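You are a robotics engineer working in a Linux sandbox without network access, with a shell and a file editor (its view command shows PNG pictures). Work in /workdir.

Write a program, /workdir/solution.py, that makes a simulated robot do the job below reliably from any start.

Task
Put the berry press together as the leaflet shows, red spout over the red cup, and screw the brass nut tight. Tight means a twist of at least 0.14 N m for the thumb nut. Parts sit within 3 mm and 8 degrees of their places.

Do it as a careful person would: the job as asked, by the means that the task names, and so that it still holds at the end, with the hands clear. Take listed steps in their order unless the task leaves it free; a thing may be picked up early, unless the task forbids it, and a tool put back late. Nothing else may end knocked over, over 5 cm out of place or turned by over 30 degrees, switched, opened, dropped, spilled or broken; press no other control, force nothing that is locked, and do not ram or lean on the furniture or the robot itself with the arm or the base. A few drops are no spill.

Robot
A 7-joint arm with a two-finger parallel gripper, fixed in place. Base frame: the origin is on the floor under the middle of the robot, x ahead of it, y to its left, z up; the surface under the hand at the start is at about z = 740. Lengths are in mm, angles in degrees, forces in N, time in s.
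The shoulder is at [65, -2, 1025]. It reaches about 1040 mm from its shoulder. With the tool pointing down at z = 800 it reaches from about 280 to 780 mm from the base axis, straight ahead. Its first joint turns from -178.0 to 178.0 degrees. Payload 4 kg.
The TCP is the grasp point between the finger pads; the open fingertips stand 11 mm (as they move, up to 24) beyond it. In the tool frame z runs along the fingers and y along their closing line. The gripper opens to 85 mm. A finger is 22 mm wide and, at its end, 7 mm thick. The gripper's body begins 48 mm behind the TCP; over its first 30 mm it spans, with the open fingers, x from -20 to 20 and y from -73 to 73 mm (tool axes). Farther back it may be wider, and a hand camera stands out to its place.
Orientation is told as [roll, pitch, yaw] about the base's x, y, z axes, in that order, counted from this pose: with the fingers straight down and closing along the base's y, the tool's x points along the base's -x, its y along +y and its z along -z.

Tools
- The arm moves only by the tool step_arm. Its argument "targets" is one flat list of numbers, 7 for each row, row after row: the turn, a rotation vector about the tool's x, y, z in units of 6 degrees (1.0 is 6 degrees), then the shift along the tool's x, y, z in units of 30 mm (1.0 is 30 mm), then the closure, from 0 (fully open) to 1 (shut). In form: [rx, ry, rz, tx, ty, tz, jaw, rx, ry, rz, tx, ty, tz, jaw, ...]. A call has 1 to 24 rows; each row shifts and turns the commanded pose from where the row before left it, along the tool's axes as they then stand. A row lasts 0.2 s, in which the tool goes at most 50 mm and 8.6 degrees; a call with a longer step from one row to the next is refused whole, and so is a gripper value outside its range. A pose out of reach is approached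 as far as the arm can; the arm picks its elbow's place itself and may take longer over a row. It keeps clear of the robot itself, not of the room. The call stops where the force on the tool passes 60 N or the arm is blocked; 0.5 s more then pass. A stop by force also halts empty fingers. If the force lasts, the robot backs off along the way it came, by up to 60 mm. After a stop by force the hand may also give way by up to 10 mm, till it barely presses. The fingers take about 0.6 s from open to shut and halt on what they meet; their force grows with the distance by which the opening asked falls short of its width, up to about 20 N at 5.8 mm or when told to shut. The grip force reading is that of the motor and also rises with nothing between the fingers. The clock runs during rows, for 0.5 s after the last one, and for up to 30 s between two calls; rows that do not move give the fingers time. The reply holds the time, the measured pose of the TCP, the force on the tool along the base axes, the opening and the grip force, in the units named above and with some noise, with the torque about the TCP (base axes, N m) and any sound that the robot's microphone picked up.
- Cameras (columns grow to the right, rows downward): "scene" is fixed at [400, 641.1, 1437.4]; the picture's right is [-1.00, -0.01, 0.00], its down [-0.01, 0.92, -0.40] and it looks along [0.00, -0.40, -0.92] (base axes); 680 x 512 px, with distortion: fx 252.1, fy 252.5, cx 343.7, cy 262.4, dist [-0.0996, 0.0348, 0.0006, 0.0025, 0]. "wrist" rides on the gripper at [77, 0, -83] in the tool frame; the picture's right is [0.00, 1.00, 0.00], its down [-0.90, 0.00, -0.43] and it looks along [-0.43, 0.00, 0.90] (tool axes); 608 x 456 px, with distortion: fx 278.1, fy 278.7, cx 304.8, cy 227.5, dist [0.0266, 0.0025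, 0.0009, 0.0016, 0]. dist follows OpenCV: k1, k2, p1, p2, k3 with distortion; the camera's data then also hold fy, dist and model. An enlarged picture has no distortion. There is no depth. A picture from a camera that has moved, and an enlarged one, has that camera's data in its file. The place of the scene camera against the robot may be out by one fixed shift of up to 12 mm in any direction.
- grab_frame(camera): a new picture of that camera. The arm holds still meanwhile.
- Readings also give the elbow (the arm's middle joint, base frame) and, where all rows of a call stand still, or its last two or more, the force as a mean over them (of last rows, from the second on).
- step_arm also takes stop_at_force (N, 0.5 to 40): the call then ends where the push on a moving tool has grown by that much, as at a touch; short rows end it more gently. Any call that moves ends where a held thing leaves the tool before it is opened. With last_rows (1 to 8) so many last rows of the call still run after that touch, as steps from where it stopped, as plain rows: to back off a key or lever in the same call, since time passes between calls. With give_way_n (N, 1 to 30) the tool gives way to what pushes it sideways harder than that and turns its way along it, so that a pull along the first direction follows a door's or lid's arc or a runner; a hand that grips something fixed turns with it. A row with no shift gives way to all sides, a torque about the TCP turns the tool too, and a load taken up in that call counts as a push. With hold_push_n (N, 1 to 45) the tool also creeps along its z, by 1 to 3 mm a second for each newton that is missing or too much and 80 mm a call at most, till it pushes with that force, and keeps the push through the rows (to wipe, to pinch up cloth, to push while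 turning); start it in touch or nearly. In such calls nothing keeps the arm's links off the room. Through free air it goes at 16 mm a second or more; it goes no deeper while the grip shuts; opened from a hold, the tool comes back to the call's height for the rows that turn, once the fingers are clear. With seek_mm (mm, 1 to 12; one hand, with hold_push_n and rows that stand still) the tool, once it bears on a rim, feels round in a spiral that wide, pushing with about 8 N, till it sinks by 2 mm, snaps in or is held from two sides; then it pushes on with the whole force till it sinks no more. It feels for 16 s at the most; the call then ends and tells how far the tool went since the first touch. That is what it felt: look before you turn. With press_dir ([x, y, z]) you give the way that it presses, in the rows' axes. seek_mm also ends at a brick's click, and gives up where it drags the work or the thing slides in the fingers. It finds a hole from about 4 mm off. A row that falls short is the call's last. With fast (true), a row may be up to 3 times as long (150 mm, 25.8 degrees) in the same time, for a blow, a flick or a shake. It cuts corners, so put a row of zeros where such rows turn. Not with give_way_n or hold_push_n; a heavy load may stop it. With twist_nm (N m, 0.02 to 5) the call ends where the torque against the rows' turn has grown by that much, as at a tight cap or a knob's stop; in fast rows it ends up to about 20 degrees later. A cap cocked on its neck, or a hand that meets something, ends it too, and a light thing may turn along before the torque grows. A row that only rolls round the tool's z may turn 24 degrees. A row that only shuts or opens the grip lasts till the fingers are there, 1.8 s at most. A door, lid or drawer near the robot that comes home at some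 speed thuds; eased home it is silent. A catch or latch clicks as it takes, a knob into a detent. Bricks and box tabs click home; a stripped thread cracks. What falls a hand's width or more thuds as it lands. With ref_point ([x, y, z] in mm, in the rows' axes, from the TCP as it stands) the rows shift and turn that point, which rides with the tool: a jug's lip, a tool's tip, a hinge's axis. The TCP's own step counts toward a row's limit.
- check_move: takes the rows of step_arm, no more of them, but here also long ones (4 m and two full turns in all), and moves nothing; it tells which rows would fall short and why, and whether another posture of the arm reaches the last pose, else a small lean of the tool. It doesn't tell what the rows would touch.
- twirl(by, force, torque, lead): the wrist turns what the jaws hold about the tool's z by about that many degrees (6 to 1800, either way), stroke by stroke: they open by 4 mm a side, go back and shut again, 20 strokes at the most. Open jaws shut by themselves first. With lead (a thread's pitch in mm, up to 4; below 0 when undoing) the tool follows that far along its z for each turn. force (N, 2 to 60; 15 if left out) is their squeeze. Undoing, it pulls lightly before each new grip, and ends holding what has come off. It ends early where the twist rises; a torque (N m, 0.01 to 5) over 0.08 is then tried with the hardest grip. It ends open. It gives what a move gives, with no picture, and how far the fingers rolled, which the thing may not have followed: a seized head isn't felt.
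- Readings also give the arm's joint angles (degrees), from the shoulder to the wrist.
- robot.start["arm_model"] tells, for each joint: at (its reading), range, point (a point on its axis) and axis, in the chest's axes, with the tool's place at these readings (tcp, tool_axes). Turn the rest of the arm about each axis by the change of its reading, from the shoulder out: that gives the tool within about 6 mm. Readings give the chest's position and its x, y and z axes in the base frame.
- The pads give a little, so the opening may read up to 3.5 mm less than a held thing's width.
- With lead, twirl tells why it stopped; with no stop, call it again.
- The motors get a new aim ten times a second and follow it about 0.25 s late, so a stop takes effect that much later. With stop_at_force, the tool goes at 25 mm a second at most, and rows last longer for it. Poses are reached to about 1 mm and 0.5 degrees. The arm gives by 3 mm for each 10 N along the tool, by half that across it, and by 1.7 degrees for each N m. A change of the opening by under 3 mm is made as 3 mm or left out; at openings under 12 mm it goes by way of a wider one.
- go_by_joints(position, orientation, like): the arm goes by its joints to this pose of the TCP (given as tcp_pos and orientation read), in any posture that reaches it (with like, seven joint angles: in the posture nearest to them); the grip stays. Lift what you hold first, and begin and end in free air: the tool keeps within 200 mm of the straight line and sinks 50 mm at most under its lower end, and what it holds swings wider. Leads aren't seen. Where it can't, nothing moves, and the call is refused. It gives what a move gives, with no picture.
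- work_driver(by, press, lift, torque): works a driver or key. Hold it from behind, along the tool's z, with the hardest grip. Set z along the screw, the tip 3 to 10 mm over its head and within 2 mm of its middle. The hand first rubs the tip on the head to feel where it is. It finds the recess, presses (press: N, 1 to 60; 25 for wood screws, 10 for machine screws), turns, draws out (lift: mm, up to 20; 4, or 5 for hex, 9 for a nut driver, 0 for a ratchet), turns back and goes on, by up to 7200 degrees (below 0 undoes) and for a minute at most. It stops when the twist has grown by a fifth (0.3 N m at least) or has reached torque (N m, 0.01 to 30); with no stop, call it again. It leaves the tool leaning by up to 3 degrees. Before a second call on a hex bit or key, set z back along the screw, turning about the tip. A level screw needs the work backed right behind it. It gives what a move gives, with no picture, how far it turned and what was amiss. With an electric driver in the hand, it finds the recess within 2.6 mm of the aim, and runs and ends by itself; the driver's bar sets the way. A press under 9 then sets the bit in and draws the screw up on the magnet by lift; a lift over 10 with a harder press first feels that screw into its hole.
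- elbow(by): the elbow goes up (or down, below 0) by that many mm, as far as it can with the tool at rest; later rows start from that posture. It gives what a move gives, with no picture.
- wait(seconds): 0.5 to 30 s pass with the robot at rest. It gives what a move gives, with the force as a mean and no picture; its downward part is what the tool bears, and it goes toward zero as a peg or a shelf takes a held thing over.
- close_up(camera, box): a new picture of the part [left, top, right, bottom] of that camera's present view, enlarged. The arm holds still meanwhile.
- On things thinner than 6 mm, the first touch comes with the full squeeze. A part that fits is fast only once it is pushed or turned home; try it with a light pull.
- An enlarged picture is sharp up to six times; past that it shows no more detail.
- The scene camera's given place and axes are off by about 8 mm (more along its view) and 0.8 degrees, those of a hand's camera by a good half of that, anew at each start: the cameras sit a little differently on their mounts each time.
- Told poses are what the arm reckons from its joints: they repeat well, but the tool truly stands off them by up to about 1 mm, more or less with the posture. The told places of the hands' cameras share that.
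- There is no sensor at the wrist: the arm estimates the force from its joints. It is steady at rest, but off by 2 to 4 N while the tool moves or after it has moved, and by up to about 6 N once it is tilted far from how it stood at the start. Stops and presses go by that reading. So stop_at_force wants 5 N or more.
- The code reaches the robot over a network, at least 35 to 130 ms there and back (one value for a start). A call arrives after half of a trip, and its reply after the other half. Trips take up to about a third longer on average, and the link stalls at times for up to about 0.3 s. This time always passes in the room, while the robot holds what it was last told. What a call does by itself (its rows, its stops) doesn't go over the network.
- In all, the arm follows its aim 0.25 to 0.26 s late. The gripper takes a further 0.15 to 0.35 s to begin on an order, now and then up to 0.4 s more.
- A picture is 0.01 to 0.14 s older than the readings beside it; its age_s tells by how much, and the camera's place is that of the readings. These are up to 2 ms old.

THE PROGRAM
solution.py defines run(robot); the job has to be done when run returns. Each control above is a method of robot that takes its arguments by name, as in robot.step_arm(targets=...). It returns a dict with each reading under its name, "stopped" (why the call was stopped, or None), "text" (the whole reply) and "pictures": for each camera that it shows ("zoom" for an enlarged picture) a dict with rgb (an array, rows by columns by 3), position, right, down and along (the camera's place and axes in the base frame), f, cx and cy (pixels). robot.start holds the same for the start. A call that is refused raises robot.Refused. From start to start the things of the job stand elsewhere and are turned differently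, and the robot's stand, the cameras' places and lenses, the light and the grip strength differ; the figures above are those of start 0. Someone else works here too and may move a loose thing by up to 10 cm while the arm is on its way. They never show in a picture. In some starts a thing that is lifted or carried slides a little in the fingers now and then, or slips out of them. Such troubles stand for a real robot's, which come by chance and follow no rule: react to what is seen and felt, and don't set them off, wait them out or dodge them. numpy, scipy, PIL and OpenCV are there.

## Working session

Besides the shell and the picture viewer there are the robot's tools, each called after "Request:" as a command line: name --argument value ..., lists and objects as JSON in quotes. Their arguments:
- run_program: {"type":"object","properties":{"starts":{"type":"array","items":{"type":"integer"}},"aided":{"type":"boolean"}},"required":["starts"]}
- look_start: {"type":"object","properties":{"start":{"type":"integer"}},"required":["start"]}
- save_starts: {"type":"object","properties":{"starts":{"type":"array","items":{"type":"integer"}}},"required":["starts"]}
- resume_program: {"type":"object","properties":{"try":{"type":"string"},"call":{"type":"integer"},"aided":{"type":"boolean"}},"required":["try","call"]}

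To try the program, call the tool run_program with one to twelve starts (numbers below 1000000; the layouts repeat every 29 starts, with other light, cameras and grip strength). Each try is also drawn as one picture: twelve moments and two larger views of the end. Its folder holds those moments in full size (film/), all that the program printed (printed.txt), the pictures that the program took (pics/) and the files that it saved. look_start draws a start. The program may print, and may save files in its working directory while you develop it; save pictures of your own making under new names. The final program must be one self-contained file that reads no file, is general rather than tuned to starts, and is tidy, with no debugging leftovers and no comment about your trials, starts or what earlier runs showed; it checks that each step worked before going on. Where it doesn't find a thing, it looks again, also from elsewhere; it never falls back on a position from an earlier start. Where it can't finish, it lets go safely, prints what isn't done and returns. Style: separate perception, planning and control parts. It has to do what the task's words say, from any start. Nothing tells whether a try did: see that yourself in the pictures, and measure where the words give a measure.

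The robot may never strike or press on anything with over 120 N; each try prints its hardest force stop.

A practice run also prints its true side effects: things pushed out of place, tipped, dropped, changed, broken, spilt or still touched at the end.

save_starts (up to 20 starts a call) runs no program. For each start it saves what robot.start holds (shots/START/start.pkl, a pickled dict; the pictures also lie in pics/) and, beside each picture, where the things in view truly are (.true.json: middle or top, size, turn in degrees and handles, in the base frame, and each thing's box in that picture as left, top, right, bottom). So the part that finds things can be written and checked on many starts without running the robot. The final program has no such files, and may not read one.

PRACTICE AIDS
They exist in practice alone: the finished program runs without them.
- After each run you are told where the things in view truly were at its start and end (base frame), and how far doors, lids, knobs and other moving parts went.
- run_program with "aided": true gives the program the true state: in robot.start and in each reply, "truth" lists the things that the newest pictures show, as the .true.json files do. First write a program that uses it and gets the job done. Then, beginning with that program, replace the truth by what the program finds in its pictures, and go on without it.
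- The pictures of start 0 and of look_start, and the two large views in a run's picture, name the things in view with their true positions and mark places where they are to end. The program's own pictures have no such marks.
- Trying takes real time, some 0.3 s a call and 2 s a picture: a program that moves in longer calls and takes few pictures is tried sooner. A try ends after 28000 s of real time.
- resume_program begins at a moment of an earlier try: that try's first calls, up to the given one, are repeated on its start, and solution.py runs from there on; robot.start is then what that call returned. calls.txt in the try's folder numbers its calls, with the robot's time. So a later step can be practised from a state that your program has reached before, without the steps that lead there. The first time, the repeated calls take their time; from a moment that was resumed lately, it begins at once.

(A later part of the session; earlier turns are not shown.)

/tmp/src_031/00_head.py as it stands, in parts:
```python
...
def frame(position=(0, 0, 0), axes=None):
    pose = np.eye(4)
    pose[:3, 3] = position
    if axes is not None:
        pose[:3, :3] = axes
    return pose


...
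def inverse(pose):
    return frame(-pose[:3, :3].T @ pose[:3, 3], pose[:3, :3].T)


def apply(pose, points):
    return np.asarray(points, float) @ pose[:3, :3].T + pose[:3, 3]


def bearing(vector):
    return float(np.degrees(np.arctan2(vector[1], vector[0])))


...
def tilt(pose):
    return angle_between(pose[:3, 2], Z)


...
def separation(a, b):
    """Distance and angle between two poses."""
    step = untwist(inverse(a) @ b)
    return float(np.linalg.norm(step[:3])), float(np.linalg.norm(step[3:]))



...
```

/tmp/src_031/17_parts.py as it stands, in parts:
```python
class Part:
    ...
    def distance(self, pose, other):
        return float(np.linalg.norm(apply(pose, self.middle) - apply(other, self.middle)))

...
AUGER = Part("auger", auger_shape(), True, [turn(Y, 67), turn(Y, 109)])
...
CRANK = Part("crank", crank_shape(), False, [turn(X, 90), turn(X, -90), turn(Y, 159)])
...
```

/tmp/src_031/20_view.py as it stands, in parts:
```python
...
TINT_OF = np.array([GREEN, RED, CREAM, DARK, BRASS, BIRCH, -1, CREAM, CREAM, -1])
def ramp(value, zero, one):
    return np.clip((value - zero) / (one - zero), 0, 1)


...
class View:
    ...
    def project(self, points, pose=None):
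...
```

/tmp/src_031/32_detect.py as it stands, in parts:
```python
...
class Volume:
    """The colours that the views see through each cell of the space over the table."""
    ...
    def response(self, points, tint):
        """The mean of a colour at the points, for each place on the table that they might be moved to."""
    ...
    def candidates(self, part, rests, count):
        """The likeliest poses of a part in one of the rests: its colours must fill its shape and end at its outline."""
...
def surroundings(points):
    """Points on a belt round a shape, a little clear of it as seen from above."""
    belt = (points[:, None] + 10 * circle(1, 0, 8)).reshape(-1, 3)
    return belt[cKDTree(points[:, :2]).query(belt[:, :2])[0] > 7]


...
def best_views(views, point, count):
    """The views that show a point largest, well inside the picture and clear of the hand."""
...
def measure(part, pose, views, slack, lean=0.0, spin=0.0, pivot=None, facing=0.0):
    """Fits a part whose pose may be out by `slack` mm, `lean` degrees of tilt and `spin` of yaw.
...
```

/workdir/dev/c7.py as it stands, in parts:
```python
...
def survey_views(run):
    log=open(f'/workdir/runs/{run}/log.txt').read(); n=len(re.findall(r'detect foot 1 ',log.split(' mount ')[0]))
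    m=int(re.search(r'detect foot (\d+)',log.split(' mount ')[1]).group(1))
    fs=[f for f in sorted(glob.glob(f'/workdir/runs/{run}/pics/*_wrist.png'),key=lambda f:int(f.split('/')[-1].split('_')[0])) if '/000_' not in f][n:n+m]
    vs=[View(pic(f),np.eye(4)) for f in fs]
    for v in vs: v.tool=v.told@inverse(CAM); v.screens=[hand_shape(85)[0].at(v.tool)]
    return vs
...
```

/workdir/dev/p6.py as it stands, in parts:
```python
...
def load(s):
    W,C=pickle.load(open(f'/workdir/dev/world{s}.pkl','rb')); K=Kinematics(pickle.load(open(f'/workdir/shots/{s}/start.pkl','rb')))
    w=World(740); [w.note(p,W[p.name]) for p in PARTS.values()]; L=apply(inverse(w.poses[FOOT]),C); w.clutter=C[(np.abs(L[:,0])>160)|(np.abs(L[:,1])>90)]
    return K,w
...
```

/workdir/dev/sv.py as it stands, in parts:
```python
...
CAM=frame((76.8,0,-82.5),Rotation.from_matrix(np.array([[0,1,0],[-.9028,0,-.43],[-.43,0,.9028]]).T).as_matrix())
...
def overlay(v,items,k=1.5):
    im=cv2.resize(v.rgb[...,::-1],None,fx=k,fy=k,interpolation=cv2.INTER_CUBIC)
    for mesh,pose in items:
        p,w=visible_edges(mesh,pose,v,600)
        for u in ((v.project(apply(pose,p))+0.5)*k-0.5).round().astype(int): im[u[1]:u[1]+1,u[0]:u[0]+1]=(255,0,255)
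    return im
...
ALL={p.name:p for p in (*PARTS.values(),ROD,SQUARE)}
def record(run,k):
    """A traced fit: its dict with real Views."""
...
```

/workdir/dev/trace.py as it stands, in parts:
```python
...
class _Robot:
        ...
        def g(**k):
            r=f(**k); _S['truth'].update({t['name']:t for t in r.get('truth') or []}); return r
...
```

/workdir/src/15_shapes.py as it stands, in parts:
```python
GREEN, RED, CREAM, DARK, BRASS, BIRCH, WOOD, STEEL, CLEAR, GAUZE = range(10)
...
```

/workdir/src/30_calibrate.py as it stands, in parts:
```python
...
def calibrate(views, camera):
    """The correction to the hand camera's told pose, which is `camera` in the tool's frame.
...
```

```bash
cd /workdir; python dev/grid.py view/g.jpg 2 900 runs/031_start96/o061_*.jpg runs/031_start96/o065_*.jpg runs/031_start96/o063_*.jpg runs/031_start96/pics/000_scene.png; cat src/32_detect.py
```

```text
SURE, GOOD, FAIR, PASSABLE, LIKELY, DOUBTFUL = 0.8, 0.7, 0.67, 0.6, 0.55, 0.4


class Volume:
    """The colours that the views see through each cell of the space over the table."""

    CELL, LAYER = 4.0, 10.0

    def __init__(self, views, centre, half_width, layers=13):
        line = np.arange(-half_width, half_width, self.CELL)
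        x, y = np.meshgrid(centre[0] + line, centre[1] + line)
        self.ground = np.dstack([x, y, np.full_like(x, centre[2])])
        self.tints = np.zeros((layers, *x.shape, BIRCH + 1), np.float32)
        self.seen = np.zeros((layers, *x.shape, 1), np.float32)
        for view in views:
            image = np.dstack([view.tints[..., :BIRCH + 1], np.ones_like(view.unscreened)]) * view.unscreened[..., None]
            for layer in range(layers):
                values = view.sample(image, view.project(self.ground + (layer + 0.5) * self.LAYER * Z), cv2.BORDER_CONSTANT)
                self.tints[layer] += values[..., :-1]
                self.seen[layer] += values[..., -1:]
        self.tints /= np.maximum(self.seen, min(len(views), 2))

    def response(self, points, tint):
        """The mean of a colour at the points, for each place on the table that they might be moved to."""
        cells = np.round(points[:, :2] / self.CELL).astype(int)
        layers = np.clip(points[:, 2] // self.LAYER, 0, len(self.tints) - 1).astype(int)
        reach, total = np.abs(cells).max(), 0
        for layer in np.unique(layers):
            kernel = np.zeros((2 * reach + 1,) * 2, np.float32)
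            np.add.at(kernel, tuple((cells[layers == layer, ::-1] + reach).T), 1 / len(points))
            total += cv2.filter2D(self.tints[layer, ..., tint], -1, kernel, borderType=cv2.BORDER_CONSTANT)
        return total

    def candidates(self, part, rests, count):
        """The likeliest poses of a part in one of the rests: its colours must fill its shape and end at its outline."""
        best, choice = np.full(self.ground.shape[:2], -1.0), np.zeros(self.ground.shape[:2], int)
        tints = TINT_OF[part.mesh.colours[part.point_faces]]
        weights = {tint: np.sqrt(np.sum(tints == tint)) for tint in set(tints) - {-1}}
        main = max(weights, key=weights.get)
        for index, rest in enumerate(rests):
            points = apply(rest, part.points)
            shown = part.mesh.normals[part.point_faces] @ rest[2, :3] > -0.3
            merit = sum(weight * self.response(points[shown & (tints == tint)], tint) for tint, weight in weights.items())
            merit = merit / sum(weights.values()) - 1.3 * self.response(surroundings(points), main)
            choice[merit > best] = index
            best = np.maximum(best, merit)
        peaks = np.argwhere((best == cv2.dilate(best, np.ones((9, 9), np.uint8))) & (best > 0.05))
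        peaks = sorted(map(tuple, peaks), key=lambda cell: -best[cell])[:count]
        return [frame(self.ground[cell]) @ rests[choice[cell]] for cell in peaks]


def surroundings(points):
    """Points on a belt round a shape, a little clear of it as seen from above."""
    belt = (points[:, None] + 10 * circle(1, 0, 8)).reshape(-1, 3)
    return belt[cKDTree(points[:, :2]).query(belt[:, :2])[0] > 7]


def colour_match(part, pose, views):
    """How well the colours of the part's visible surface agree with the pictures, from 0 to 1."""
    every = max(len(part.points) // 500, 1)
    own, faces = part.points[::every], part.point_faces[::every]
    points, tints, found = apply(pose, own), TINT_OF[part.mesh.colours[faces]], {}
    for view in views:
        eye, pixels = view.pose[:3, 3], view.project(points)
        own_eye = apply(inverse(pose), eye)
        shown = (np.sum(unit(own_eye - own) * part.mesh.normals[faces], axis=1) > 0.2) & view.contains(pixels) & (tints >= 0)
        shown[shown] = ~hidden(own[shown], own_eye, [part.mesh]) & ~hidden(points[shown], eye, view.screens)
        for tint in set(tints[shown]):
            found.setdefault(tint, []).extend(view.sample(view.tints[..., tint], pixels[shown & (tints == tint)]))
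    weights = [np.sqrt(len(values)) for values in found.values()]
    return float(np.average([np.mean(values) for values in found.values()], weights=weights)) if found else 0.0


def best_views(views, point, count):
    """The views that show a point largest, well inside the picture and clear of the hand."""
    def worth(view):
        pixel = view.project(point[None])
        return view.scale(point) * view.contains(pixel, 25)[0] * view.sample(view.unscreened, pixel).item() \
            * (unit(point - view.pose[:3, 3]) @ view.pose[:3, 2]) ** 2
    return sorted((view for view in views if worth(view) > 0), key=worth, reverse=True)[:count]


def measure(part, pose, views, slack, lean=0.0, spin=0.0, pivot=None, facing=0.0):
    """Fits a part whose pose may be out by `slack` mm, `lean` degrees of tilt and `spin` of yaw.

    A threefold `slack` runs along the bearing `facing`, across it and upward."""
    slack, lean = np.broadcast_to(slack, 3), 0 if part is FOOT else lean
    pose = twist(untwist(pose))  # keeps rounding errors from growing from fit to fit
    axes = pose if part.is_round and lean else turn(Z, facing)
    anchor = frame(apply(pose, part.middle) if pivot is None else pivot, axes[:3, :3])
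    spread = np.r_[slack, lean, lean, 0 if part.is_round and (lean or abs(pose[2, 2]) > 0.99) else spin]
    fit = fit_pose(part.mesh, pose, views, anchor, spread)
    if part is BOWL and spin > 2:
        turned = [refine_pose(part.mesh, fit.pose @ turn(Z, yaw), views, anchor, spread) for yaw in (-27, -19, -12, -7, -3, 3, 7, 12, 19, 27)]
        fit = best_of([fit] + turned)
    return Fit(fit.pose, fit.score / part.clarity, colour_match(part, fit.pose, views))


def remeasure(part, pose, view, slack):
    """Corrects a pose by what one view can tell; a flat view tells nothing of the distance."""
    sight = unit(apply(pose, part.middle) - view.pose[:3, 3])
    slack = (slack, slack, 0) if sight[2] < -0.65 else (0, slack, slack)
    return measure(part, pose, [view], slack, spin=1.5, facing=bearing(sight))


def detect(part, volume, views):
    """Fits at the distinct places where the part may stand or lie, the best first.

    Glare can make a true place look unlikely, so less likely ones are tried until a fit is good."""
    queues = {slope: volume.candidates(part, list(rests), 8 if slope else 24)
              for slope, rests in itertools.groupby(part.rests, key=lambda rest: round(tilt(rest)))}
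    fits, distinct = [], []
    for batch in range(4):
        for slope, queue in queues.items():
            size = 2 if slope else 6
            for pose in queue[batch * size:(batch + 1) * size]:
                near = best_views(views, apply(pose, part.middle), 4)
                if near:
                    fit = measure(part, pose, near, (3, 3, 6), spin=6)
                    fits.append(replace(fit, score=fit.score * (1 - 0.08 * (min(len(views), 4) - len(near)) - slope / 1800)))
        if fits and best_of(fits).quality > GOOD:
            break
    for fit in sorted(fits, key=lambda fit: -fit.quality):
        if all(part.distance(fit.pose, other.pose) > 25 for other in distinct):
            distinct.append(fit)
    return distinct


def carve(views, known, centre, half_width):
    """Points on whatever else stands on the table: where hardly any view sees the top or a known mesh."""
    line, heights = np.arange(-half_width, half_width, 6.0), np.arange(6, 290, 8.0)
    cells = np.stack(np.meshgrid(heights, line, line, indexing="ij")[::-1], axis=-1) + centre
    votes = np.zeros((*cells.shape[:-1], 2), np.float32)
    for view in views:
        bare = np.maximum(view.tints[..., WOOD], view.silhouette(known, 3))
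        image = np.dstack([1 - bare, np.ones_like(bare)]) * view.unscreened[..., None]
        for layer, tally in zip(cells, votes):
            tally += view.sample(image, view.project(layer), cv2.BORDER_CONSTANT)
    possible = votes[..., 0] >= 0.75 * votes[..., 1]
    solid = ndimage.binary_opening(possible & (votes[..., 1] > 1.5), np.ones((2, 2, 2)))
    solid = ndimage.binary_propagation(solid & (heights < 25)[:, None, None], mask=solid)
    solid = ndimage.binary_propagation(solid, np.ones((3, 1, 1)), mask=possible)
    return cells[solid & ~ndimage.binary_erosion(solid)]


def orientations(part, pose):
    """Poses about the same middle for all the ways in which the part might lie or lean."""
    spins = part.rests if not part.is_round else [np.eye(4), turn(Y, 180)] + [
        turn(Z, yaw) @ turn(Y, slope) for slope in (25, 45, 67, 90, 112) for yaw in range(0, 360, 30)]
    return [frame(apply(pose, part.middle), spin[:3, :3]) @ frame(-part.middle) for spin in spins]


def best_of(fits):
    return max(fits, key=lambda fit: fit.quality)


def checked_for_hub(fit, views):
    """The nut's faces differ only by the hub, brass on brass; so it is overturned if that fits nearly as well."""
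    overturned = measure(NUT, fit.pose @ shift(z=24) @ OVERTURN, views, 1.5, lean=3)
    return overturned if overturned.quality > fit.quality - 0.055 else fit


def identify(part, pose, views, doubt):
    """Fits a part that is near `pose` but may be turned in any way; the worse the fits, the more ways are tried.

    `doubt` tells how unlikely it is for the part to stay in a pose."""
    def weighed(guess, slack, lean, spin):
        fit = measure(part, guess, views, slack, lean, spin)
        return replace(fit, doubt=doubt(fit.pose))

    def belief(fit):
        return fit.quality - tilt(fit.pose) / 3600

    expected = other = weighed(pose, 4, 4, 5)
    if belief(expected) < SURE:
        guesses = sorted(orientations(part, pose), key=lambda guess: -glance(part.mesh, guess, views))
        fits = [weighed(guess, 3, 8, 8) for guess in guesses[:5]]
        if max(map(belief, [expected, *fits])) < FAIR:
            fits += [weighed(guess, 3, 8, 8) for guess in guesses[5:]]
        if part is SIEVE:  # its band fits from either end
            fits += [weighed(fit.pose @ shift(z=106) @ OVERTURN, 3, 6, 6) for fit in (expected, best_of(fits))]
        other = max(fits, key=belief)
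        other = max(other, weighed(other.pose, 1.5, 3, 3), key=belief)
    fit = other if belief(other) > belief(expected) + 0.04 else expected
    return checked_for_hub(fit, views) if part is NUT and tilt(fit.pose) < 50 else fit


def follow_in_hand(part, pose, view, tool):
    """Fits a part that may have slid in the jaws or swung about their closing line, but more likely has not."""
    def tried(guess, slack, lean, spin):
        return measure(part, guess, [view], slack, lean, spin, pivot=tool[:3, 3])

    def better(fit, other, margin):
        return other if other.quality > fit.quality + margin else fit

    fit = better(tried(pose, 0.15, 0.05, 0.05), tried(pose, 1.5, 3, 3), 0.04)
    if fit.quality < SURE:
        fit = better(fit, tried(pose, 5, 10, 8), 0.05)
    if fit.quality < FAIR:
        swung = [tool @ turn(Y, angle) @ inverse(tool) @ pose for angle in (-45, -30, -15, 15, 30, 45)]
        fit = better(fit, best_of(tried(guess, 5, 6, 6) for guess in swung), 0.08)
    return fit
```

View /workdir/view/g.jpg

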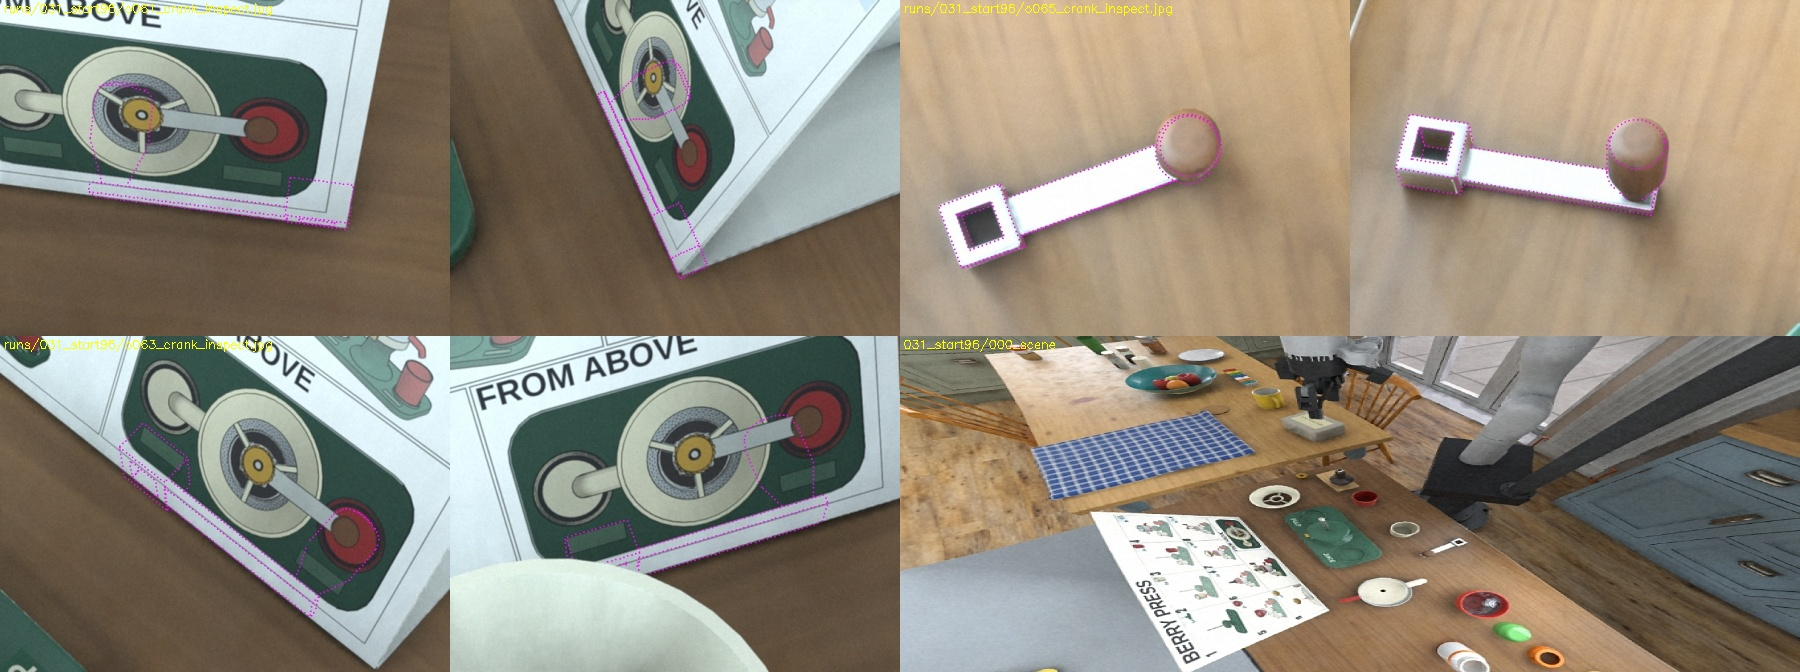

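```bash
cd /workdir; cat dev/d1.py | head -30; cat > dev/d2.py <<'E'
exec(open('/workdir/dev/c7.py').read())
run=sys.argv[1]; vs=survey_views(run); m=calibrate(vs,CAM)
for v in vs: v.mount=m
tr=json.load(open(f'/workdir/runs/{run}/truth.json')) if os.path.exists(f'/workdir/runs/{run}/truth.json') else None
vol=Volume(vs,np.array([270,420,740.]),520)
true=record(run,65)['fit']
for slope,rests in itertools.groupby(CRANK.rests,key=lambda r:round(tilt(r))):
    c=vol.candidates(CRANK,list(rests),24); print(slope,[(i,round(CRANK.distance(p,true)),round(separation(p,true)[1])) for i,p in enumerate(c) if CRANK.distance(p,true)<60])
near=best_views(vs,apply(true,CRANK.middle),4); print(len(near))
f=measure(CRANK,true,near,(3,3,6),spin=6); print(f.score,f.colour)
ims=[]
for v in vs:
    im=overlay(v,[(CRANK.mesh,true)],2); c=(v.project(apply(true,CRANK.middle)[None])[0]*2).astype(int)
    im=cv2.copyMakeBorder(im,900,900,900,900,0); c=np.clip(c,-700,1700)+900; ims.append(im[c[1]-150:c[1]+150,c[0]-150:c[0]+150])
cv2.imwrite('/workdir/view/g.jpg',np.vstack([np.hstack(ims[:4]),np.hstack(ims[4:8])]))
E
OMP_NUM_THREADS=1 python dev/d2.py 031_start96; grep -n "def crank_shape" -A12 src/15_shapes.py; grep -n "GREEN, RED" src/1*
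```

```text
exec(open('/workdir/dev/c7.py').read())
run=sys.argv[1]; views=survey_views(run); m=calibrate(views,CAM)
for v in views: v.mount=m
log=open(f'/workdir/runs/{run}/log.txt').read(); g=re.search(r"detect foot \d+ \['[\d.]+\((-?\d+) (-?\d+)",log.split(' mount ')[1]); c=np.array([float(g[1]),float(g[2]),740]); c[:2]*=1-80/np.linalg.norm(c[:2])
vol=Volume(views,c,520); p=ALL[sys.argv[2]]; true=np.array([float(x) for x in sys.argv[3:5]]+[740])
for q in vol.candidates(p,p.rests[:1],12): print(q[:2,3].round(),end=' ')
near=best_views(views,true+Z*p.middle[2],4); f=measure(p,frame(true),near,(3,3,6),spin=6); print('\ntrue',f.score,f.colour,f.pose[:3,3])
ims=[]
for v in near:
    u=v.project((true+Z*p.middle[2])[None])[0].astype(int); pad=lambda a:cv2.resize(cv2.copyMakeBorder(a,70,70,70,70,0)[u[1]:u[1]+140,u[0]:u[0]+140],None,fx=2.2,fy=2.2)
    ims.append(np.vstack([pad(v.rgb[...,::-1]),pad((v.tints[...,[CREAM,BIRCH,DARK]].astype(float)*255).astype(np.uint8))]))
cv2.imwrite('/tmp/g.jpg',np.hstack(ims))
0 []
90 []
159 []
4
0.8461353569426244 0.9529491066932678
55:def crank_shape():
56-    """Origin under the socket, the arm along x."""
57-    socket = loft([rectangle(s, s, z) for s, z in ((7.3, 15), (7.3, 0), (12.6, 0), (12.6, 15), (7.3, 15), (7.3, 0))], STEEL)
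58-    knob = lathe([(5, 5), (11.8, 22), (11.8, 39), (10.6, 43), (7, 45), (0, 45)], WOOD, 24)
59-    return socket + box((12, -7.8, 0), (93, 7.8, 4), STEEL) + knob.at(shift(84.7))
60-
61-
62-def nut_shape():
63-    return lathe([(4.5, 19), (4.5, 0), (9.2, 0), (9.2, 5), (13.5, 5), (14.7, 7), (14.7, 17), (13.5, 19), (4.5, 19), (4.5, 0)],
64-                 BRASS, 32)
65-
66-
67-def board_shape():
src/15_shapes.py:2:GREEN, RED, CREAM, DARK, BRASS, BIRCH, WOOD, STEEL, CLEAR, GAUZE = range(10)
```

View /workdir/view/g.jpg

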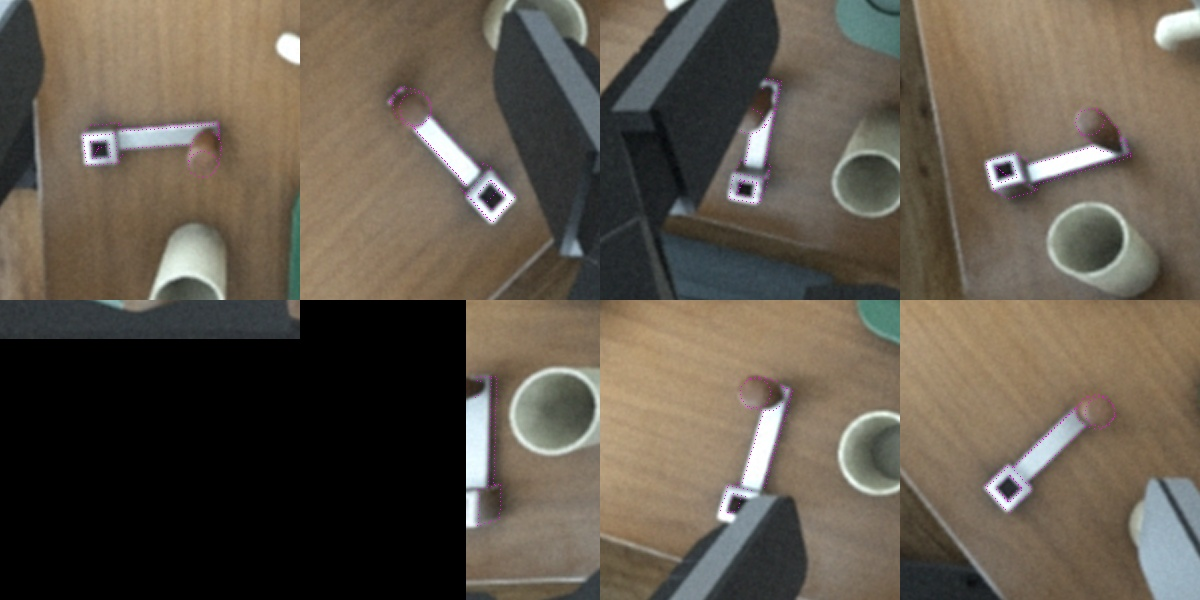

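```bash
cd /workdir; cat >> dev/d2.py <<'E'
part=CRANK
rest=true.copy(); rest[:2,3]-=apply(true,part.middle)[:2]; rest[2,3]=0; print(bearing(true[:3,0]))
tints = TINT_OF[part.mesh.colours[part.point_faces]]
pts=apply(rest,part.points); shown = part.mesh.normals[part.point_faces] @ rest[2, :3] > -0.3
a=vol.response(pts[shown&(tints==CREAM)],CREAM); b=vol.response(surroundings(pts),CREAM)
cell=np.unravel_index(np.argmin(np.linalg.norm(vol.ground[...,:2]-apply(true,part.middle)[:2],axis=-1)),a.shape); print(a[cell],b[cell])
c=vol.candidates(CRANK,CRANK.rests[:24],60); print([tuple(apply(p,part.middle)[:2].round().astype(int).tolist()) for p in c])
im=(np.dstack([vol.tints[0,...,CREAM],vol.tints[1,...,CREAM],np.clip(a-1.3*b,0,1)])*255).astype(np.uint8)
cv2.imwrite('/workdir/view/g.jpg',cv2.resize(im[::-1],None,fx=3,fy=3))
E
OMP_NUM_THREADS=1 python dev/d2.py 031_start96
```

```text
0 []
90 []
159 []
4
0.8461353569426244 0.9529491066932678
48.588223616209554
0.90083766 0.5175397
[(6, 864), (530, 380), (534, 356), (562, -96), (518, 320), (498, 304), (630, -100), (590, -44), (-22, 816), (454, 384), (498, 404), (434, 352), (466, 100), (174, 396), (774, 532), (570, 924), (390, 932), (130, 628), (422, 120), (774, 704), (262, 752), (250, 796), (430, 72), (418, 44), (774, 476), (510, 492), (330, 932), (202, 656), (394, 100), (178, 632), (558, 440), (186, 716), (502, 924), (322, 28), (150, 720), (498, 464), (70, 648), (86, 508), (166, 468), (-30, 916), (698, 924), (218, 452), (-238, 344), (-86, 892), (782, 420), (114, 716), (734, 524), (462, 496), (58, 480), (70, 608), (346, 660), (502, -52), (358, 4), (730, 444), (-246, 300), (462, -44), (-86, 932), (122, 596), (750, 888), (442, 540)]
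```

View /workdir/view/g.jpg

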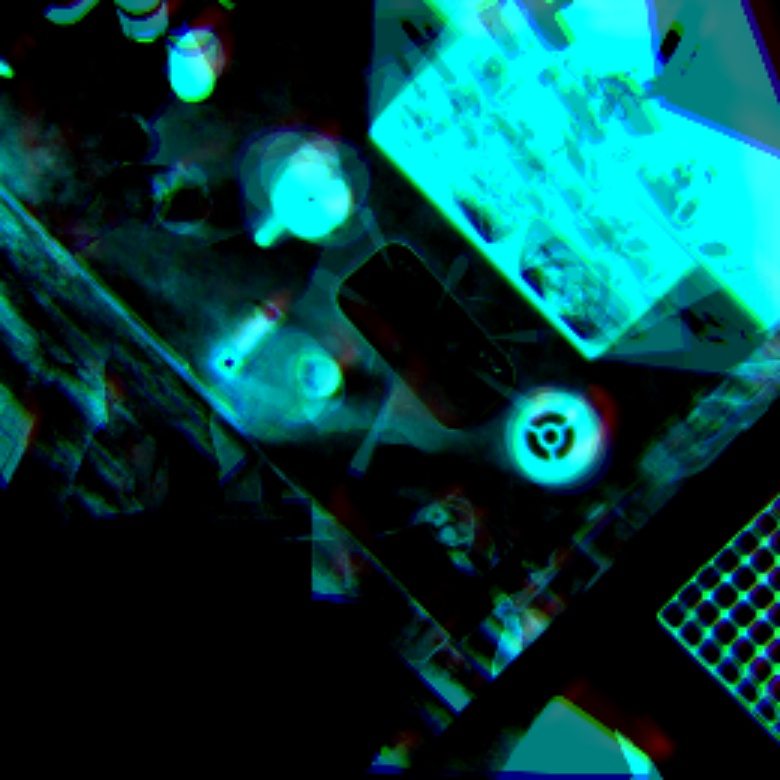

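```bash
cd /workdir; ls runs/031_start96 | grep -v "^o\|^w"; ls runs/028_start15 | grep -v "^o\|^w"; ls shots | tr '\n' ' '; cat dev/st.py | head -30; cat dev/trace.py | head -60
```

```text
calls.txt
film
film.png
log.txt
pics
printed.txt
solution.py
calls.txt
film
film.png
log.txt
pics
printed.txt
solution.py
0 1 10 11 12 13 14 2 3 4 5 6 7 8 9 import re,glob,sys,numpy as np
S={}
for f in [f for p in sys.argv[1:] for f in glob.glob(f'/workdir/runs/{p}*/log.txt')]:
    seen=set()
    for l in open(f).read().split(' mount ')[-1].split('\n'):
        g=re.match(r"\[\d+\] detect (.*?) (\d+) \[(.*)\]",l)
        if not g or g[1] in seen or int(g[2])<5: continue
        seen.add(g[1]); c=[(float(a),int(b),int(c)) for a,b,c in re.findall(r"([\d.]+)\((-?\d+) (-?\d+)",g[3])]
        other=[q for q,x,y in c[1:] if np.hypot(x-c[0][1],y-c[0][2])>60]
        S.setdefault(g[1],[]).append((c[0][0],max(other,default=0),f.split('/')[-2]))
for k,v in S.items():
    v.sort(); print(f'{k:13}',len(v),'low',[f'{a:.2f}/{b:.2f} {r[1:3]}_{r[9:]}' for a,b,r in v[:3]],'median',v[len(v)//2][0],'wrong max',max(b for a,b,r in v))


# ---- development trace (not part of the final program) ----
import time as _time, json as _json, pickle as _pickle, traceback as _tb
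_LOG=open('log.txt','w'); _S={'truth':{}, 'n':0,'arm':None}
_NAMES={'foot':'berry press foot','bowl':'press bowl','sieve':'cone sieve','crank':'berry press crank','nut':'thumb nut','rod':'berry press foot',"auger's square":'auger'}
def _log(*a):
    arm=_S['arm']; print(f"[{arm.reading['time'] if arm else 0:.0f}]",*a,file=_LOG,flush=True)
def _f(v,k=1): return '('+' '.join(f'{x:.{k}f}' for x in np.ravel(v))+')'
def _draw(part,pose,views,tag):
    ims=[]
    for v in views:
        im=v.rgb[...,::-1].copy(); p,w=visible_edges(part.mesh,pose,v,400)
        if len(p):
            for u in v.project(apply(pose,p)).round().astype(int): im[u[1]:u[1]+2,u[0]:u[0]+2]=(255,0,255)
        ims.append(im)
    _S['n']+=1; cv2.imwrite(f"o{_S['n']:03d}_{part.name.split()[0][:5]}_{tag}.jpg",np.hstack(ims)); return _S['n']
def _report(tag,part,pose,fit,views):
    t=_S['truth'].get(_NAMES.get(part.name,part.name)); e=''
    if t and 'centre' in t:
        ref=apply(fit.pose,part.middle if part is not ROD and part is not SQUARE else (FOOT if part is ROD else AUGER).middle)
        e=f"err{_f(ref-np.array(t['centre']))} ttilt {t.get('tilt')} dyaw {wrap(bearing(fit.pose[:3,0])-t['yaw'],90 if part is SQUARE else 360):.1f}" 
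    d=untwist(fit.pose@inverse(pose))[3:]
    _log(f"o{_draw(part,fit.pose,views,tag)} {tag} {part.name} s{fit.score:.2f} c{fit.colour:.2f} at{_f(fit.pose[:3,3])} tilt {tilt(fit.pose):.1f} moved{_f((fit.pose-pose)[:3,3])}{_f(d)}",e)
    _pickle.dump(dict(part=part.name,pose=pose,fit=fit.pose,views=[(v.index,v.tool,v.opening) for v in views],mount=views[0].mount,world={p.name:q for p,q in _S['world'].poses.items()},truth=t),open(f"o{_S['n']:03d}.pkl",'wb'))
def _wrap_fit(name,callers):
    inner=globals()[name]
    def outer(part,pose,views,*a,**k):
        fit=inner(part,pose,views,*a,**k); caller=_tb.extract_stack(limit=2)[0].name
        if callers is None or caller in callers: _report(caller,part,pose,fit,views if isinstance(views,list) else [views])
        return fit
    globals()[name]=outer
_wrap_fit('identify',None); _wrap_fit('follow_in_hand',None); _wrap_fit('measure',('locate_square',)); _wrap_fit('remeasure',None)
def _after(cls,name,fn):
    inner=getattr(cls,name) if cls else globals()[name]
    def outer(*a,**k):
        r=inner(*a,**k); fn(r,*a,**k); return r
    if cls: setattr(cls,name,outer)
    else: globals()[name]=outer
def _looked(v,eyes,*a,**k):
    _S['pic']=_S.get('pic',0)+1; v.index,v.tool,v.opening=_S['pic'],eyes.arm.tool,eyes.arm.opening
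    lag=separation(v.told,v.tool@eyes.camera)
    if lag[0]>1.3: _log('  crept',_f(lag))
def _followed(ok,arm,poses,*a,**k):
    r=arm.reading; d,an=separation(arm.tool,poses[-1])
    if not ok or d>2: _log('  follow',ok,k or '',f'off{_f((arm.tool-poses[-1])[:3,3])} {an:.1f}deg at',_f(r['tcp_pos'],0),'F',_f(r['ft_force']),'w',r['grip_width'],_f(r['joint angles'],0),'' if ok else (r['stopped'] or '')[:110],[l[:300] for l in r['text'].split('\n') if 'reach' in l or 'sound' in l or 'heard' in l])
    elif 'sound' in r['text'] or 'heard' in r['text']: _log('  sound',[l[:200] for l in r['text'].split('\n') if 'sound' in l or 'heard' in l])
def _planned(p,reach,world,part,failed):
    f=lambda T:f"{wrap(bearing(T[:3,0])-reach.bearing(T)):.0f}/{180-tilt(T):.0f}"
    _log('PLAN',part.name,None if p is None else f"c{p.cost:.1f} {f(world.poses[part]@inverse(p.held))}>{f(p.seat.pose@inverse(p.held))} d{p.drop} S{p.seat.cost:.0f} play{p.grip.play} seat{_f(p.seat.pose[:3,3])}")
    _pickle.dump(({q.name:v for q,v in world.poses.items()},world.clutter,world.sites),open(f"w{_S['n']:03d}.pkl",'wb'))
_after(Eyes,'look',_looked); _after(Arm,'follow',_followed); _after(None,'choose_plan',_planned)
_after(Arm,'__init__',lambda r,a,robot:_S.update(arm=a)); _after(World,'__init__',lambda r,w,*a:_S.update(world=w))
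_after(Arm,'jaws',lambda r,a,o:_log('  shut',a.opening) if o==0 and _tb.extract_stack(limit=4)[1].name!='screw_down' else None)
_after(Arm,'meets_twist',lambda r,a,t:_log('twist',t,r,a.reading.get('fingers rolled'),a.reading['stopped']))
_after(None,'calibrate',lambda r,*a:_log('mount',_f(untwist(r),2)))
_after(None,'detect',lambda r,p,vol,v,*a:_log('detect',p.name,len(v),[f'{f.quality:.2f}{_f(f.pose[:2,3],0)}' for f in r[:3]]))
def _mishap(self,*a):
    Exception.__init__(self,*a); _log('MISHAP',*a); _S.setdefault('mishaps',[]).append(str(a[0])[:40])
Mishap.__init__=_mishap
```

```bash
cd /workdir; cat > dev/d3.py <<'E'
"""Rank of the true candidate under consensus variants."""
exec(open('/workdir/dev/c7.py').read())
runs=[r.split('/')[-1] for r in sorted(glob.glob('/workdir/runs/02[457]_start*')+glob.glob('/workdir/runs/028_start*')+glob.glob('/workdir/runs/03[01]_start*'))]
runs=list({r.split('_')[1]:r for r in runs}.values())[int(sys.argv[1])::2]
V={'mean':lambda t:t,'sq':lambda t:t*t,'1.5':lambda t:t**1.5,'ramp':lambda t:ramp(t,.3,.9),'ramp2':lambda t:ramp(t,.4,.8),'cube':lambda t:t**3}
R={}
for run in runs:
    log=open(f'/workdir/runs/{run}/log.txt').read().split(' mount ')[1]
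    vs=survey_views(run); m=calibrate(vs,CAM)
    for v in vs: v.mount=m
    pos={}
    for g in re.finditer(r"detect (.*?) \d+ \['([\d.]+)\((-?\d+) (-?\d+)",log):
        if g[1] not in pos: pos[g[1]]=(float(g[2]),np.array([float(g[3]),float(g[4])]))
    if run=='031_start96': pos['crank']=(.8,np.array([54,454.])); pos['drying board']=(.8,pos['drying board'][1])
    c=np.r_[pos['foot'][1]*(1-80/np.linalg.norm(pos['foot'][1])),740]; vol=Volume(vs,c,520); base=vol.tints.copy()
    for name,f in V.items():
        vol.tints=f(base).astype(np.float32)
        for pn,(q,xy) in pos.items():
            if q<0.55: continue
            p=ALL[pn]; rests=[r for r in p.rests if tilt(r)<1]
            d=[np.linalg.norm(k[:2,3]-xy) for k in vol.candidates(p,rests,24)]
            R.setdefault((pn,name),{})[run]=next((i for i,x in enumerate(d) if x<16),99)
pickle.dump(R,open(f'/tmp/d3_{sys.argv[1]}.pkl','wb'))
E
(OMP_NUM_THREADS=1 python dev/d3.py 0 > /tmp/a0 2>&1 &  OMP_NUM_THREADS=1 python dev/d3.py 1 > /tmp/a1 2>&1; wait); tail -3 /tmp/a0 /tmp/a1; cat > dev/d3r.py <<'E'
import pickle
R={}
for i in (0,1):
    for k,v in pickle.load(open(f'/tmp/d3_{i}.pkl','rb')).items(): R.setdefault(k,{}).update(v)
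for p in dict.fromkeys(k[0] for k in R):
    print(p,len(R[p,'mean']),' '.join(f"{n}{sorted([x for x in R[q,n].values() if x>0],reverse=True)[:7]}".replace(' ','') for q,n in R if q==p))
E
python dev/d3r.py
```

```text
Still running in the background as job /tmp/bash_jobs.1000/6bb147656d4e (pid 23426).
```

```bash
cat /tmp/bash_jobs.1000/6bb147656d4e/stdout /tmp/bash_jobs.1000/6bb147656d4e/stderr | tail -20
```

```text
foot 34 mean[] sq[] 1.5[] ramp[] ramp2[] cube[]
drying board 33 mean[3,2,1,1,1] sq[99,11,5,5,1,1] 1.5[5,5,5,3,1] ramp[99,10,9,7,1] ramp2[99,11,9,9,3] cube[99,10,8,5,2,2,2]
pulp cup 34 mean[13,3,2,2,1,1,1] sq[2,2,2,2,1,1,1] 1.5[2,2,2,1,1,1,1] ramp[2,1,1,1,1,1] ramp2[2,1,1,1,1,1,1] cube[3,2,2,2,2,2,2]
juice cup 34 mean[] sq[] 1.5[] ramp[] ramp2[] cube[]
bowl 34 mean[3,2,2,1] sq[] 1.5[] ramp[] ramp2[] cube[]
sieve 34 mean[] sq[] 1.5[] ramp[] ramp2[] cube[]
auger 33 mean[99,99,99,99,99,99,99] sq[99,99,99,99,99,99,99] 1.5[99,99,99,99,99,99,99] ramp[99,99,99,99,99,99,99] ramp2[99,99,99,99,99,99,99] cube[99,99,99,99,99,99,99]
hopper 34 mean[] sq[] 1.5[] ramp[] ramp2[] cube[]
crank 34 mean[99,2,1,1,1] sq[99,99,13,12,11,9,9] 1.5[99,7,7,5,5,4,3] ramp[99,7,6,5,4,4,2] ramp2[99,8,7,6,6,5,3] cube[99,99,99,99,99,99,23]
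nut 32 mean[] sq[] 1.5[] ramp[] ramp2[] cube[]
tail: option used in invalid context -- 3
```

```bash
cd /workdir; cat > dev/d4.py <<'E'
"""Cache survey volumes."""
exec(open('/workdir/dev/c7.py').read())
runs=[r.split('/')[-1] for r in sorted(glob.glob('/workdir/runs/02[457]_start*')+glob.glob('/workdir/runs/028_start*')+glob.glob('/workdir/runs/03[01]_start*'))]
runs=list({r.split('_')[1]:r for r in runs}.values())[int(sys.argv[1])::2]
os.makedirs('/tmp/vol',exist_ok=True)
for run in runs:
    log=open(f'/workdir/runs/{run}/log.txt').read().split(' mount ')[1]
    vs=survey_views(run); m=calibrate(vs,CAM)
    for v in vs: v.mount=m
    pos={}
    for g in re.finditer(r"detect (.*?) \d+ \['([\d.]+)\((-?\d+) (-?\d+)",log):
        if g[1] not in pos: pos[g[1]]=(float(g[2]),np.array([float(g[3]),float(g[4])]))
    if run=='031_start96': pos['crank']=(.8,np.array([54,454.])); pos['drying board']=(.8,pos['drying board'][1])
    c=np.r_[pos['foot'][1]*(1-80/np.linalg.norm(pos['foot'][1])),740]; vol=Volume(vs,c,520)
    pickle.dump((vol.ground,vol.tints.astype(np.float16),vol.seen.astype(np.float16),pos,m),open(f'/tmp/vol/{run}.pkl','wb'))
E
(OMP_NUM_THREADS=1 python dev/d4.py 0 > /tmp/a0 2>&1 &  OMP_NUM_THREADS=1 python dev/d4.py 1 > /tmp/a1 2>&1; wait); cat /tmp/a0 /tmp/a1; cat > dev/d5.py <<'E'
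exec(open('/workdir/dev/c7.py').read())
def load(f):
    vol=Volume.__new__(Volume); vol.ground,t,s,pos,m=pickle.load(open(f,'rb')); vol.tints=t.astype(np.float32); vol.seen=s.astype(np.float32); return vol,pos
if __name__=='__main__':
  for f in sorted(glob.glob('/tmp/vol/*.pkl'))[:12]:
    vol,pos=load(f); q,xy=pos['auger']; c=vol.candidates(AUGER,AUGER.rests[:1],6); print(f[9:-4],q,xy,[round(np.linalg.norm(k[:2,3]-xy)) for k in c], pos['drying board'][1])
E
OMP_NUM_THREADS=1 python dev/d5.py; grep -n "def auger_shape" -A12 src/15_shapes.py
```

```text
025_start12 0.63 [393. 214.] [407, 16, 212, 289, 395, 506] [420. 276.]
025_start13 0.59 [337. 244.] [318, 3, 502, 273, 498, 572] [394. 290.]
025_start14 0.72 [331. 207.] [6, 353, 543, 353, 342, 596] [418. 200.]
025_start2 0.76 [375. 291.] [0, 108, 384, 269, 455, 449] [480. 192.]
025_start29 0.8 [483. 275.] [2, 278, 371, 307, 328, 307] [500. 260.]
025_start32 0.73 [359. 259.] [1, 361, 365, 377, 461, 557] [515. 228.]
025_start33 0.66 [497. -34.] [393, 3, 286, 383, 462, 507] [575. -53.]
025_start35 0.67 [464. 251.] [367, 345, 416, 377, 24, 623] [517. 206.]
025_start37 0.68 [557. 186.] [26, 242, 517, 466, 465, 521] [529. 273.]
025_start6 0.62 [462. 251.] [372, 20, 416, 342, 377, 346] [515. 207.]
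027_start1 0.75 [480. 163.] [449, 2, 215, 611, 231, 560] [521. 221.]
027_start10 0.66 [317. 172.] [5, 267, 342, 720, 414, 581] [445. 158.]
43:def auger_shape():
44-    """Only what looks the same from all sides has edges."""
45-    core = lathe([(0, 0), (10.5, 0), (26, 43), (11, 56), (11, 94), (0, 94)], DARK, 40)
46-    flight = lathe([(11, 4), (15, 6), (28, 36), (25, 39)], DARK, 24).blank()
47-    return core + flight + square_shape().blank() + lathe([(4.5, 108.1), (4.4, 108.1), (4.4, 108)], STEEL, 24)
48-
49-
50-def hopper_shape():
51-    funnel = lathe([(34.7, 8), (34.7, 0), (38.3, 0), (38.6, 5), (57.3, 30.6), (53.4, 30.6), (34.7, 8), (34.7, 0)], CREAM)
52-    return funnel + lathe([(11.4, 9.5), (11.4, 0), (16, 0), (16, 9.5), (11.4, 9.5), (11.4, 0)], CREAM, 32)
53-
54-
55-def crank_shape():
```

```bash
cd /workdir; cat > dev/d6.py <<'E'
__name__='x'
exec(open('/workdir/dev/d5.py').read())
def cands(self,part,rests,count,variants):
    tints = TINT_OF[part.mesh.colours[part.point_faces]]
    weights = {tint: np.sqrt(np.sum(tints == tint)) for tint in set(tints) - {-1}}
    main = max(weights, key=weights.get); best={n:np.full(self.ground.shape[:2], -9.0) for n in variants}; choice={n:np.zeros(self.ground.shape[:2],int) for n in variants}
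    for index, rest in enumerate(rests):
        points = apply(rest, part.points)
        shown = part.mesh.normals[part.point_faces] @ rest[2, :3] > -0.3
        merit = sum(weight * self.response(points[shown & (tints == tint)], tint) for tint, weight in weights.items())/ sum(weights.values())
        belt=surroundings(points); own=apply(inverse(rest),belt)-part.middle
        S=np.array([self.response(belt[m],main) for m in (own[:,0]>0,own[:,0]<0,own[:,1]>0,own[:,1]<0)])
        for n,f in variants.items():
            m=f(merit,S); choice[n][m>best[n]]=index; best[n]=np.maximum(best[n],m)
    out={}
    for n in variants:
        b=best[n]; peaks = np.argwhere((b == cv2.dilate(b, np.ones((9, 9), np.uint8))) & (b > 0.02))
        out[n]=[frame(self.ground[c]) @ rests[choice[n][c]] for c in sorted(map(tuple, peaks), key=lambda cell: -b[cell])[:count]]
    return out
V={'old':lambda m,S:m-1.3*S.mean(0),'max1':lambda m,S:m-S.max(0),'max1.2':lambda m,S:m-1.2*S.max(0),'mix':lambda m,S:m-.3*S.mean(0)-.8*S.max(0),
   'sq':lambda m,S:m-1.2*S.max(0)**2,'rel':lambda m,S:(m-S.max(0))/(1.3-S.max(0)),'p1.5':lambda m,S:m-1.2*np.maximum(S.max(0),0)**1.5}
R={}
for f in sorted(glob.glob('/tmp/vol/*.pkl'))[int(sys.argv[1])::2]:
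    vol,pos=load(f); run=f[9:-4]
    for pn,(q,xy) in pos.items():
        if q<0.55: continue
        p=ALL[pn]
        for n,c in cands(vol,p,[r for r in p.rests if tilt(r)<1],24,V).items():
            R.setdefault((pn,n.replace('old','mean')),{})[run]=next((i for i,k in enumerate(c) if np.linalg.norm(k[:2,3]-xy)<(30 if p is AUGER else 16)),99)
pickle.dump(R,open(f'/tmp/d3_{sys.argv[1]}.pkl','wb'))
E
(OMP_NUM_THREADS=1 python dev/d6.py 0 > /tmp/a0 2>&1 &  OMP_NUM_THREADS=1 python dev/d6.py 1 > /tmp/a1 2>&1; wait); cat /tmp/a0 /tmp/a1; python dev/d3r.py
```

```text
foot 34 mean[] max1[] max1.2[] mix[] sq[] rel[] p1.5[]
drying board 33 mean[2,2,1,1] max1[3,2,1] max1.2[2,1] mix[2,1] sq[21,16,13,12,3,1,1] rel[15,8,6,6,1,1,1] p1.5[11,7,7,3,2]
pulp cup 34 mean[13,3,2,2,1,1,1] max1[3,2,2,2,1,1,1] max1.2[99,1,1,1,1,1] mix[5,2,2,2,1,1] sq[16,2,2,2,1,1,1] rel[3,3,3,2,2,2,2] p1.5[99,2,1,1,1,1]
juice cup 34 mean[] max1[] max1.2[] mix[] sq[] rel[] p1.5[]
bowl 34 mean[3,2,2,1] max1[] max1.2[3,2,1] mix[] sq[] rel[] p1.5[1]
sieve 34 mean[] max1[] max1.2[] mix[] sq[] rel[] p1.5[]
auger 33 mean[99,5,4,1,1,1,1] max1[99,99,10,8,3,1,1] max1.2[99,99,99,99,7,1,1] mix[99,13,10,3,2,1,1] sq[99,99,2,1,1,1,1] rel[99,99,4,3,1,1,1] p1.5[99,99,2,2,1,1,1]
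hopper 34 mean[] max1[] max1.2[] mix[] sq[] rel[] p1.5[]
crank 34 mean[99,2,1,1,1] max1[99,99] max1.2[99,99] mix[99,99] sq[99,9,8,7,7,6,5] rel[99,11,8,8,8,5,5] p1.5[99,99,2,1,1,1]
nut 32 mean[] max1[] max1.2[] mix[] sq[] rel[] p1.5[]
```

```bash
cd /workdir; python - <<'E'
import pickle
for i in (0,1):
    R=pickle.load(open(f'/tmp/d3_{i}.pkl','rb'))
    for k in (('crank','max1'),('auger','max1'),('auger','mean'),('pulp cup','mean')): print(k,{r:v for r,v in R[k].items() if v>3})
E
cat > dev/d7.py <<'E'
import sys
src=open('/workdir/dev/d6.py').read().split("R={}")[0]; exec(src)
for run in sys.argv[1:]:
    vol,pos=load(f'/tmp/vol/{run}.pkl'); xy=pos['crank'][1]; print(pos['crank'])
    for n,c in cands(vol,CRANK,CRANK.rests[:24],100,{k:V[k] for k in ('old','max1')}).items():
        print(n,[(i,k[:2,3].round().tolist(),round(bearing(k[:3,0]))) for i,k in enumerate(c) if np.linalg.norm(k[:2,3]-xy)<110])
E
OMP_NUM_THREADS=1 python dev/d7.py 031_start96
```

```text
('crank', 'max1') {'031_start96': 99}
('auger', 'max1') {}
('auger', 'mean') {}
('pulp cup', 'mean') {'031_start96': 13}
('crank', 'max1') {'025_start6': 99}
('auger', 'max1') {'025_start6': 10, '028_start16': 99, '028_start20': 99, '031_start93': 8}
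('auger', 'mean') {'025_start35': 4, '028_start16': 99, '031_start93': 5}
('pulp cup', 'mean') {}
(0.8, array([ 54., 454.]))
old [(38, [62.0, 472.0], 45), (46, [96.0, 503.0], -150), (65, [96.0, 499.0], 165), (71, [72.0, 483.0], -150), (80, [43.0, 406.0], -60), (83, [54.0, 391.0], -45), (93, [45.0, 466.0], -75), (94, [64.0, 469.0], 150)]
max1 [(10, [96.0, 499.0], -150), (98, [-12.0, 457.0], 150)]
```

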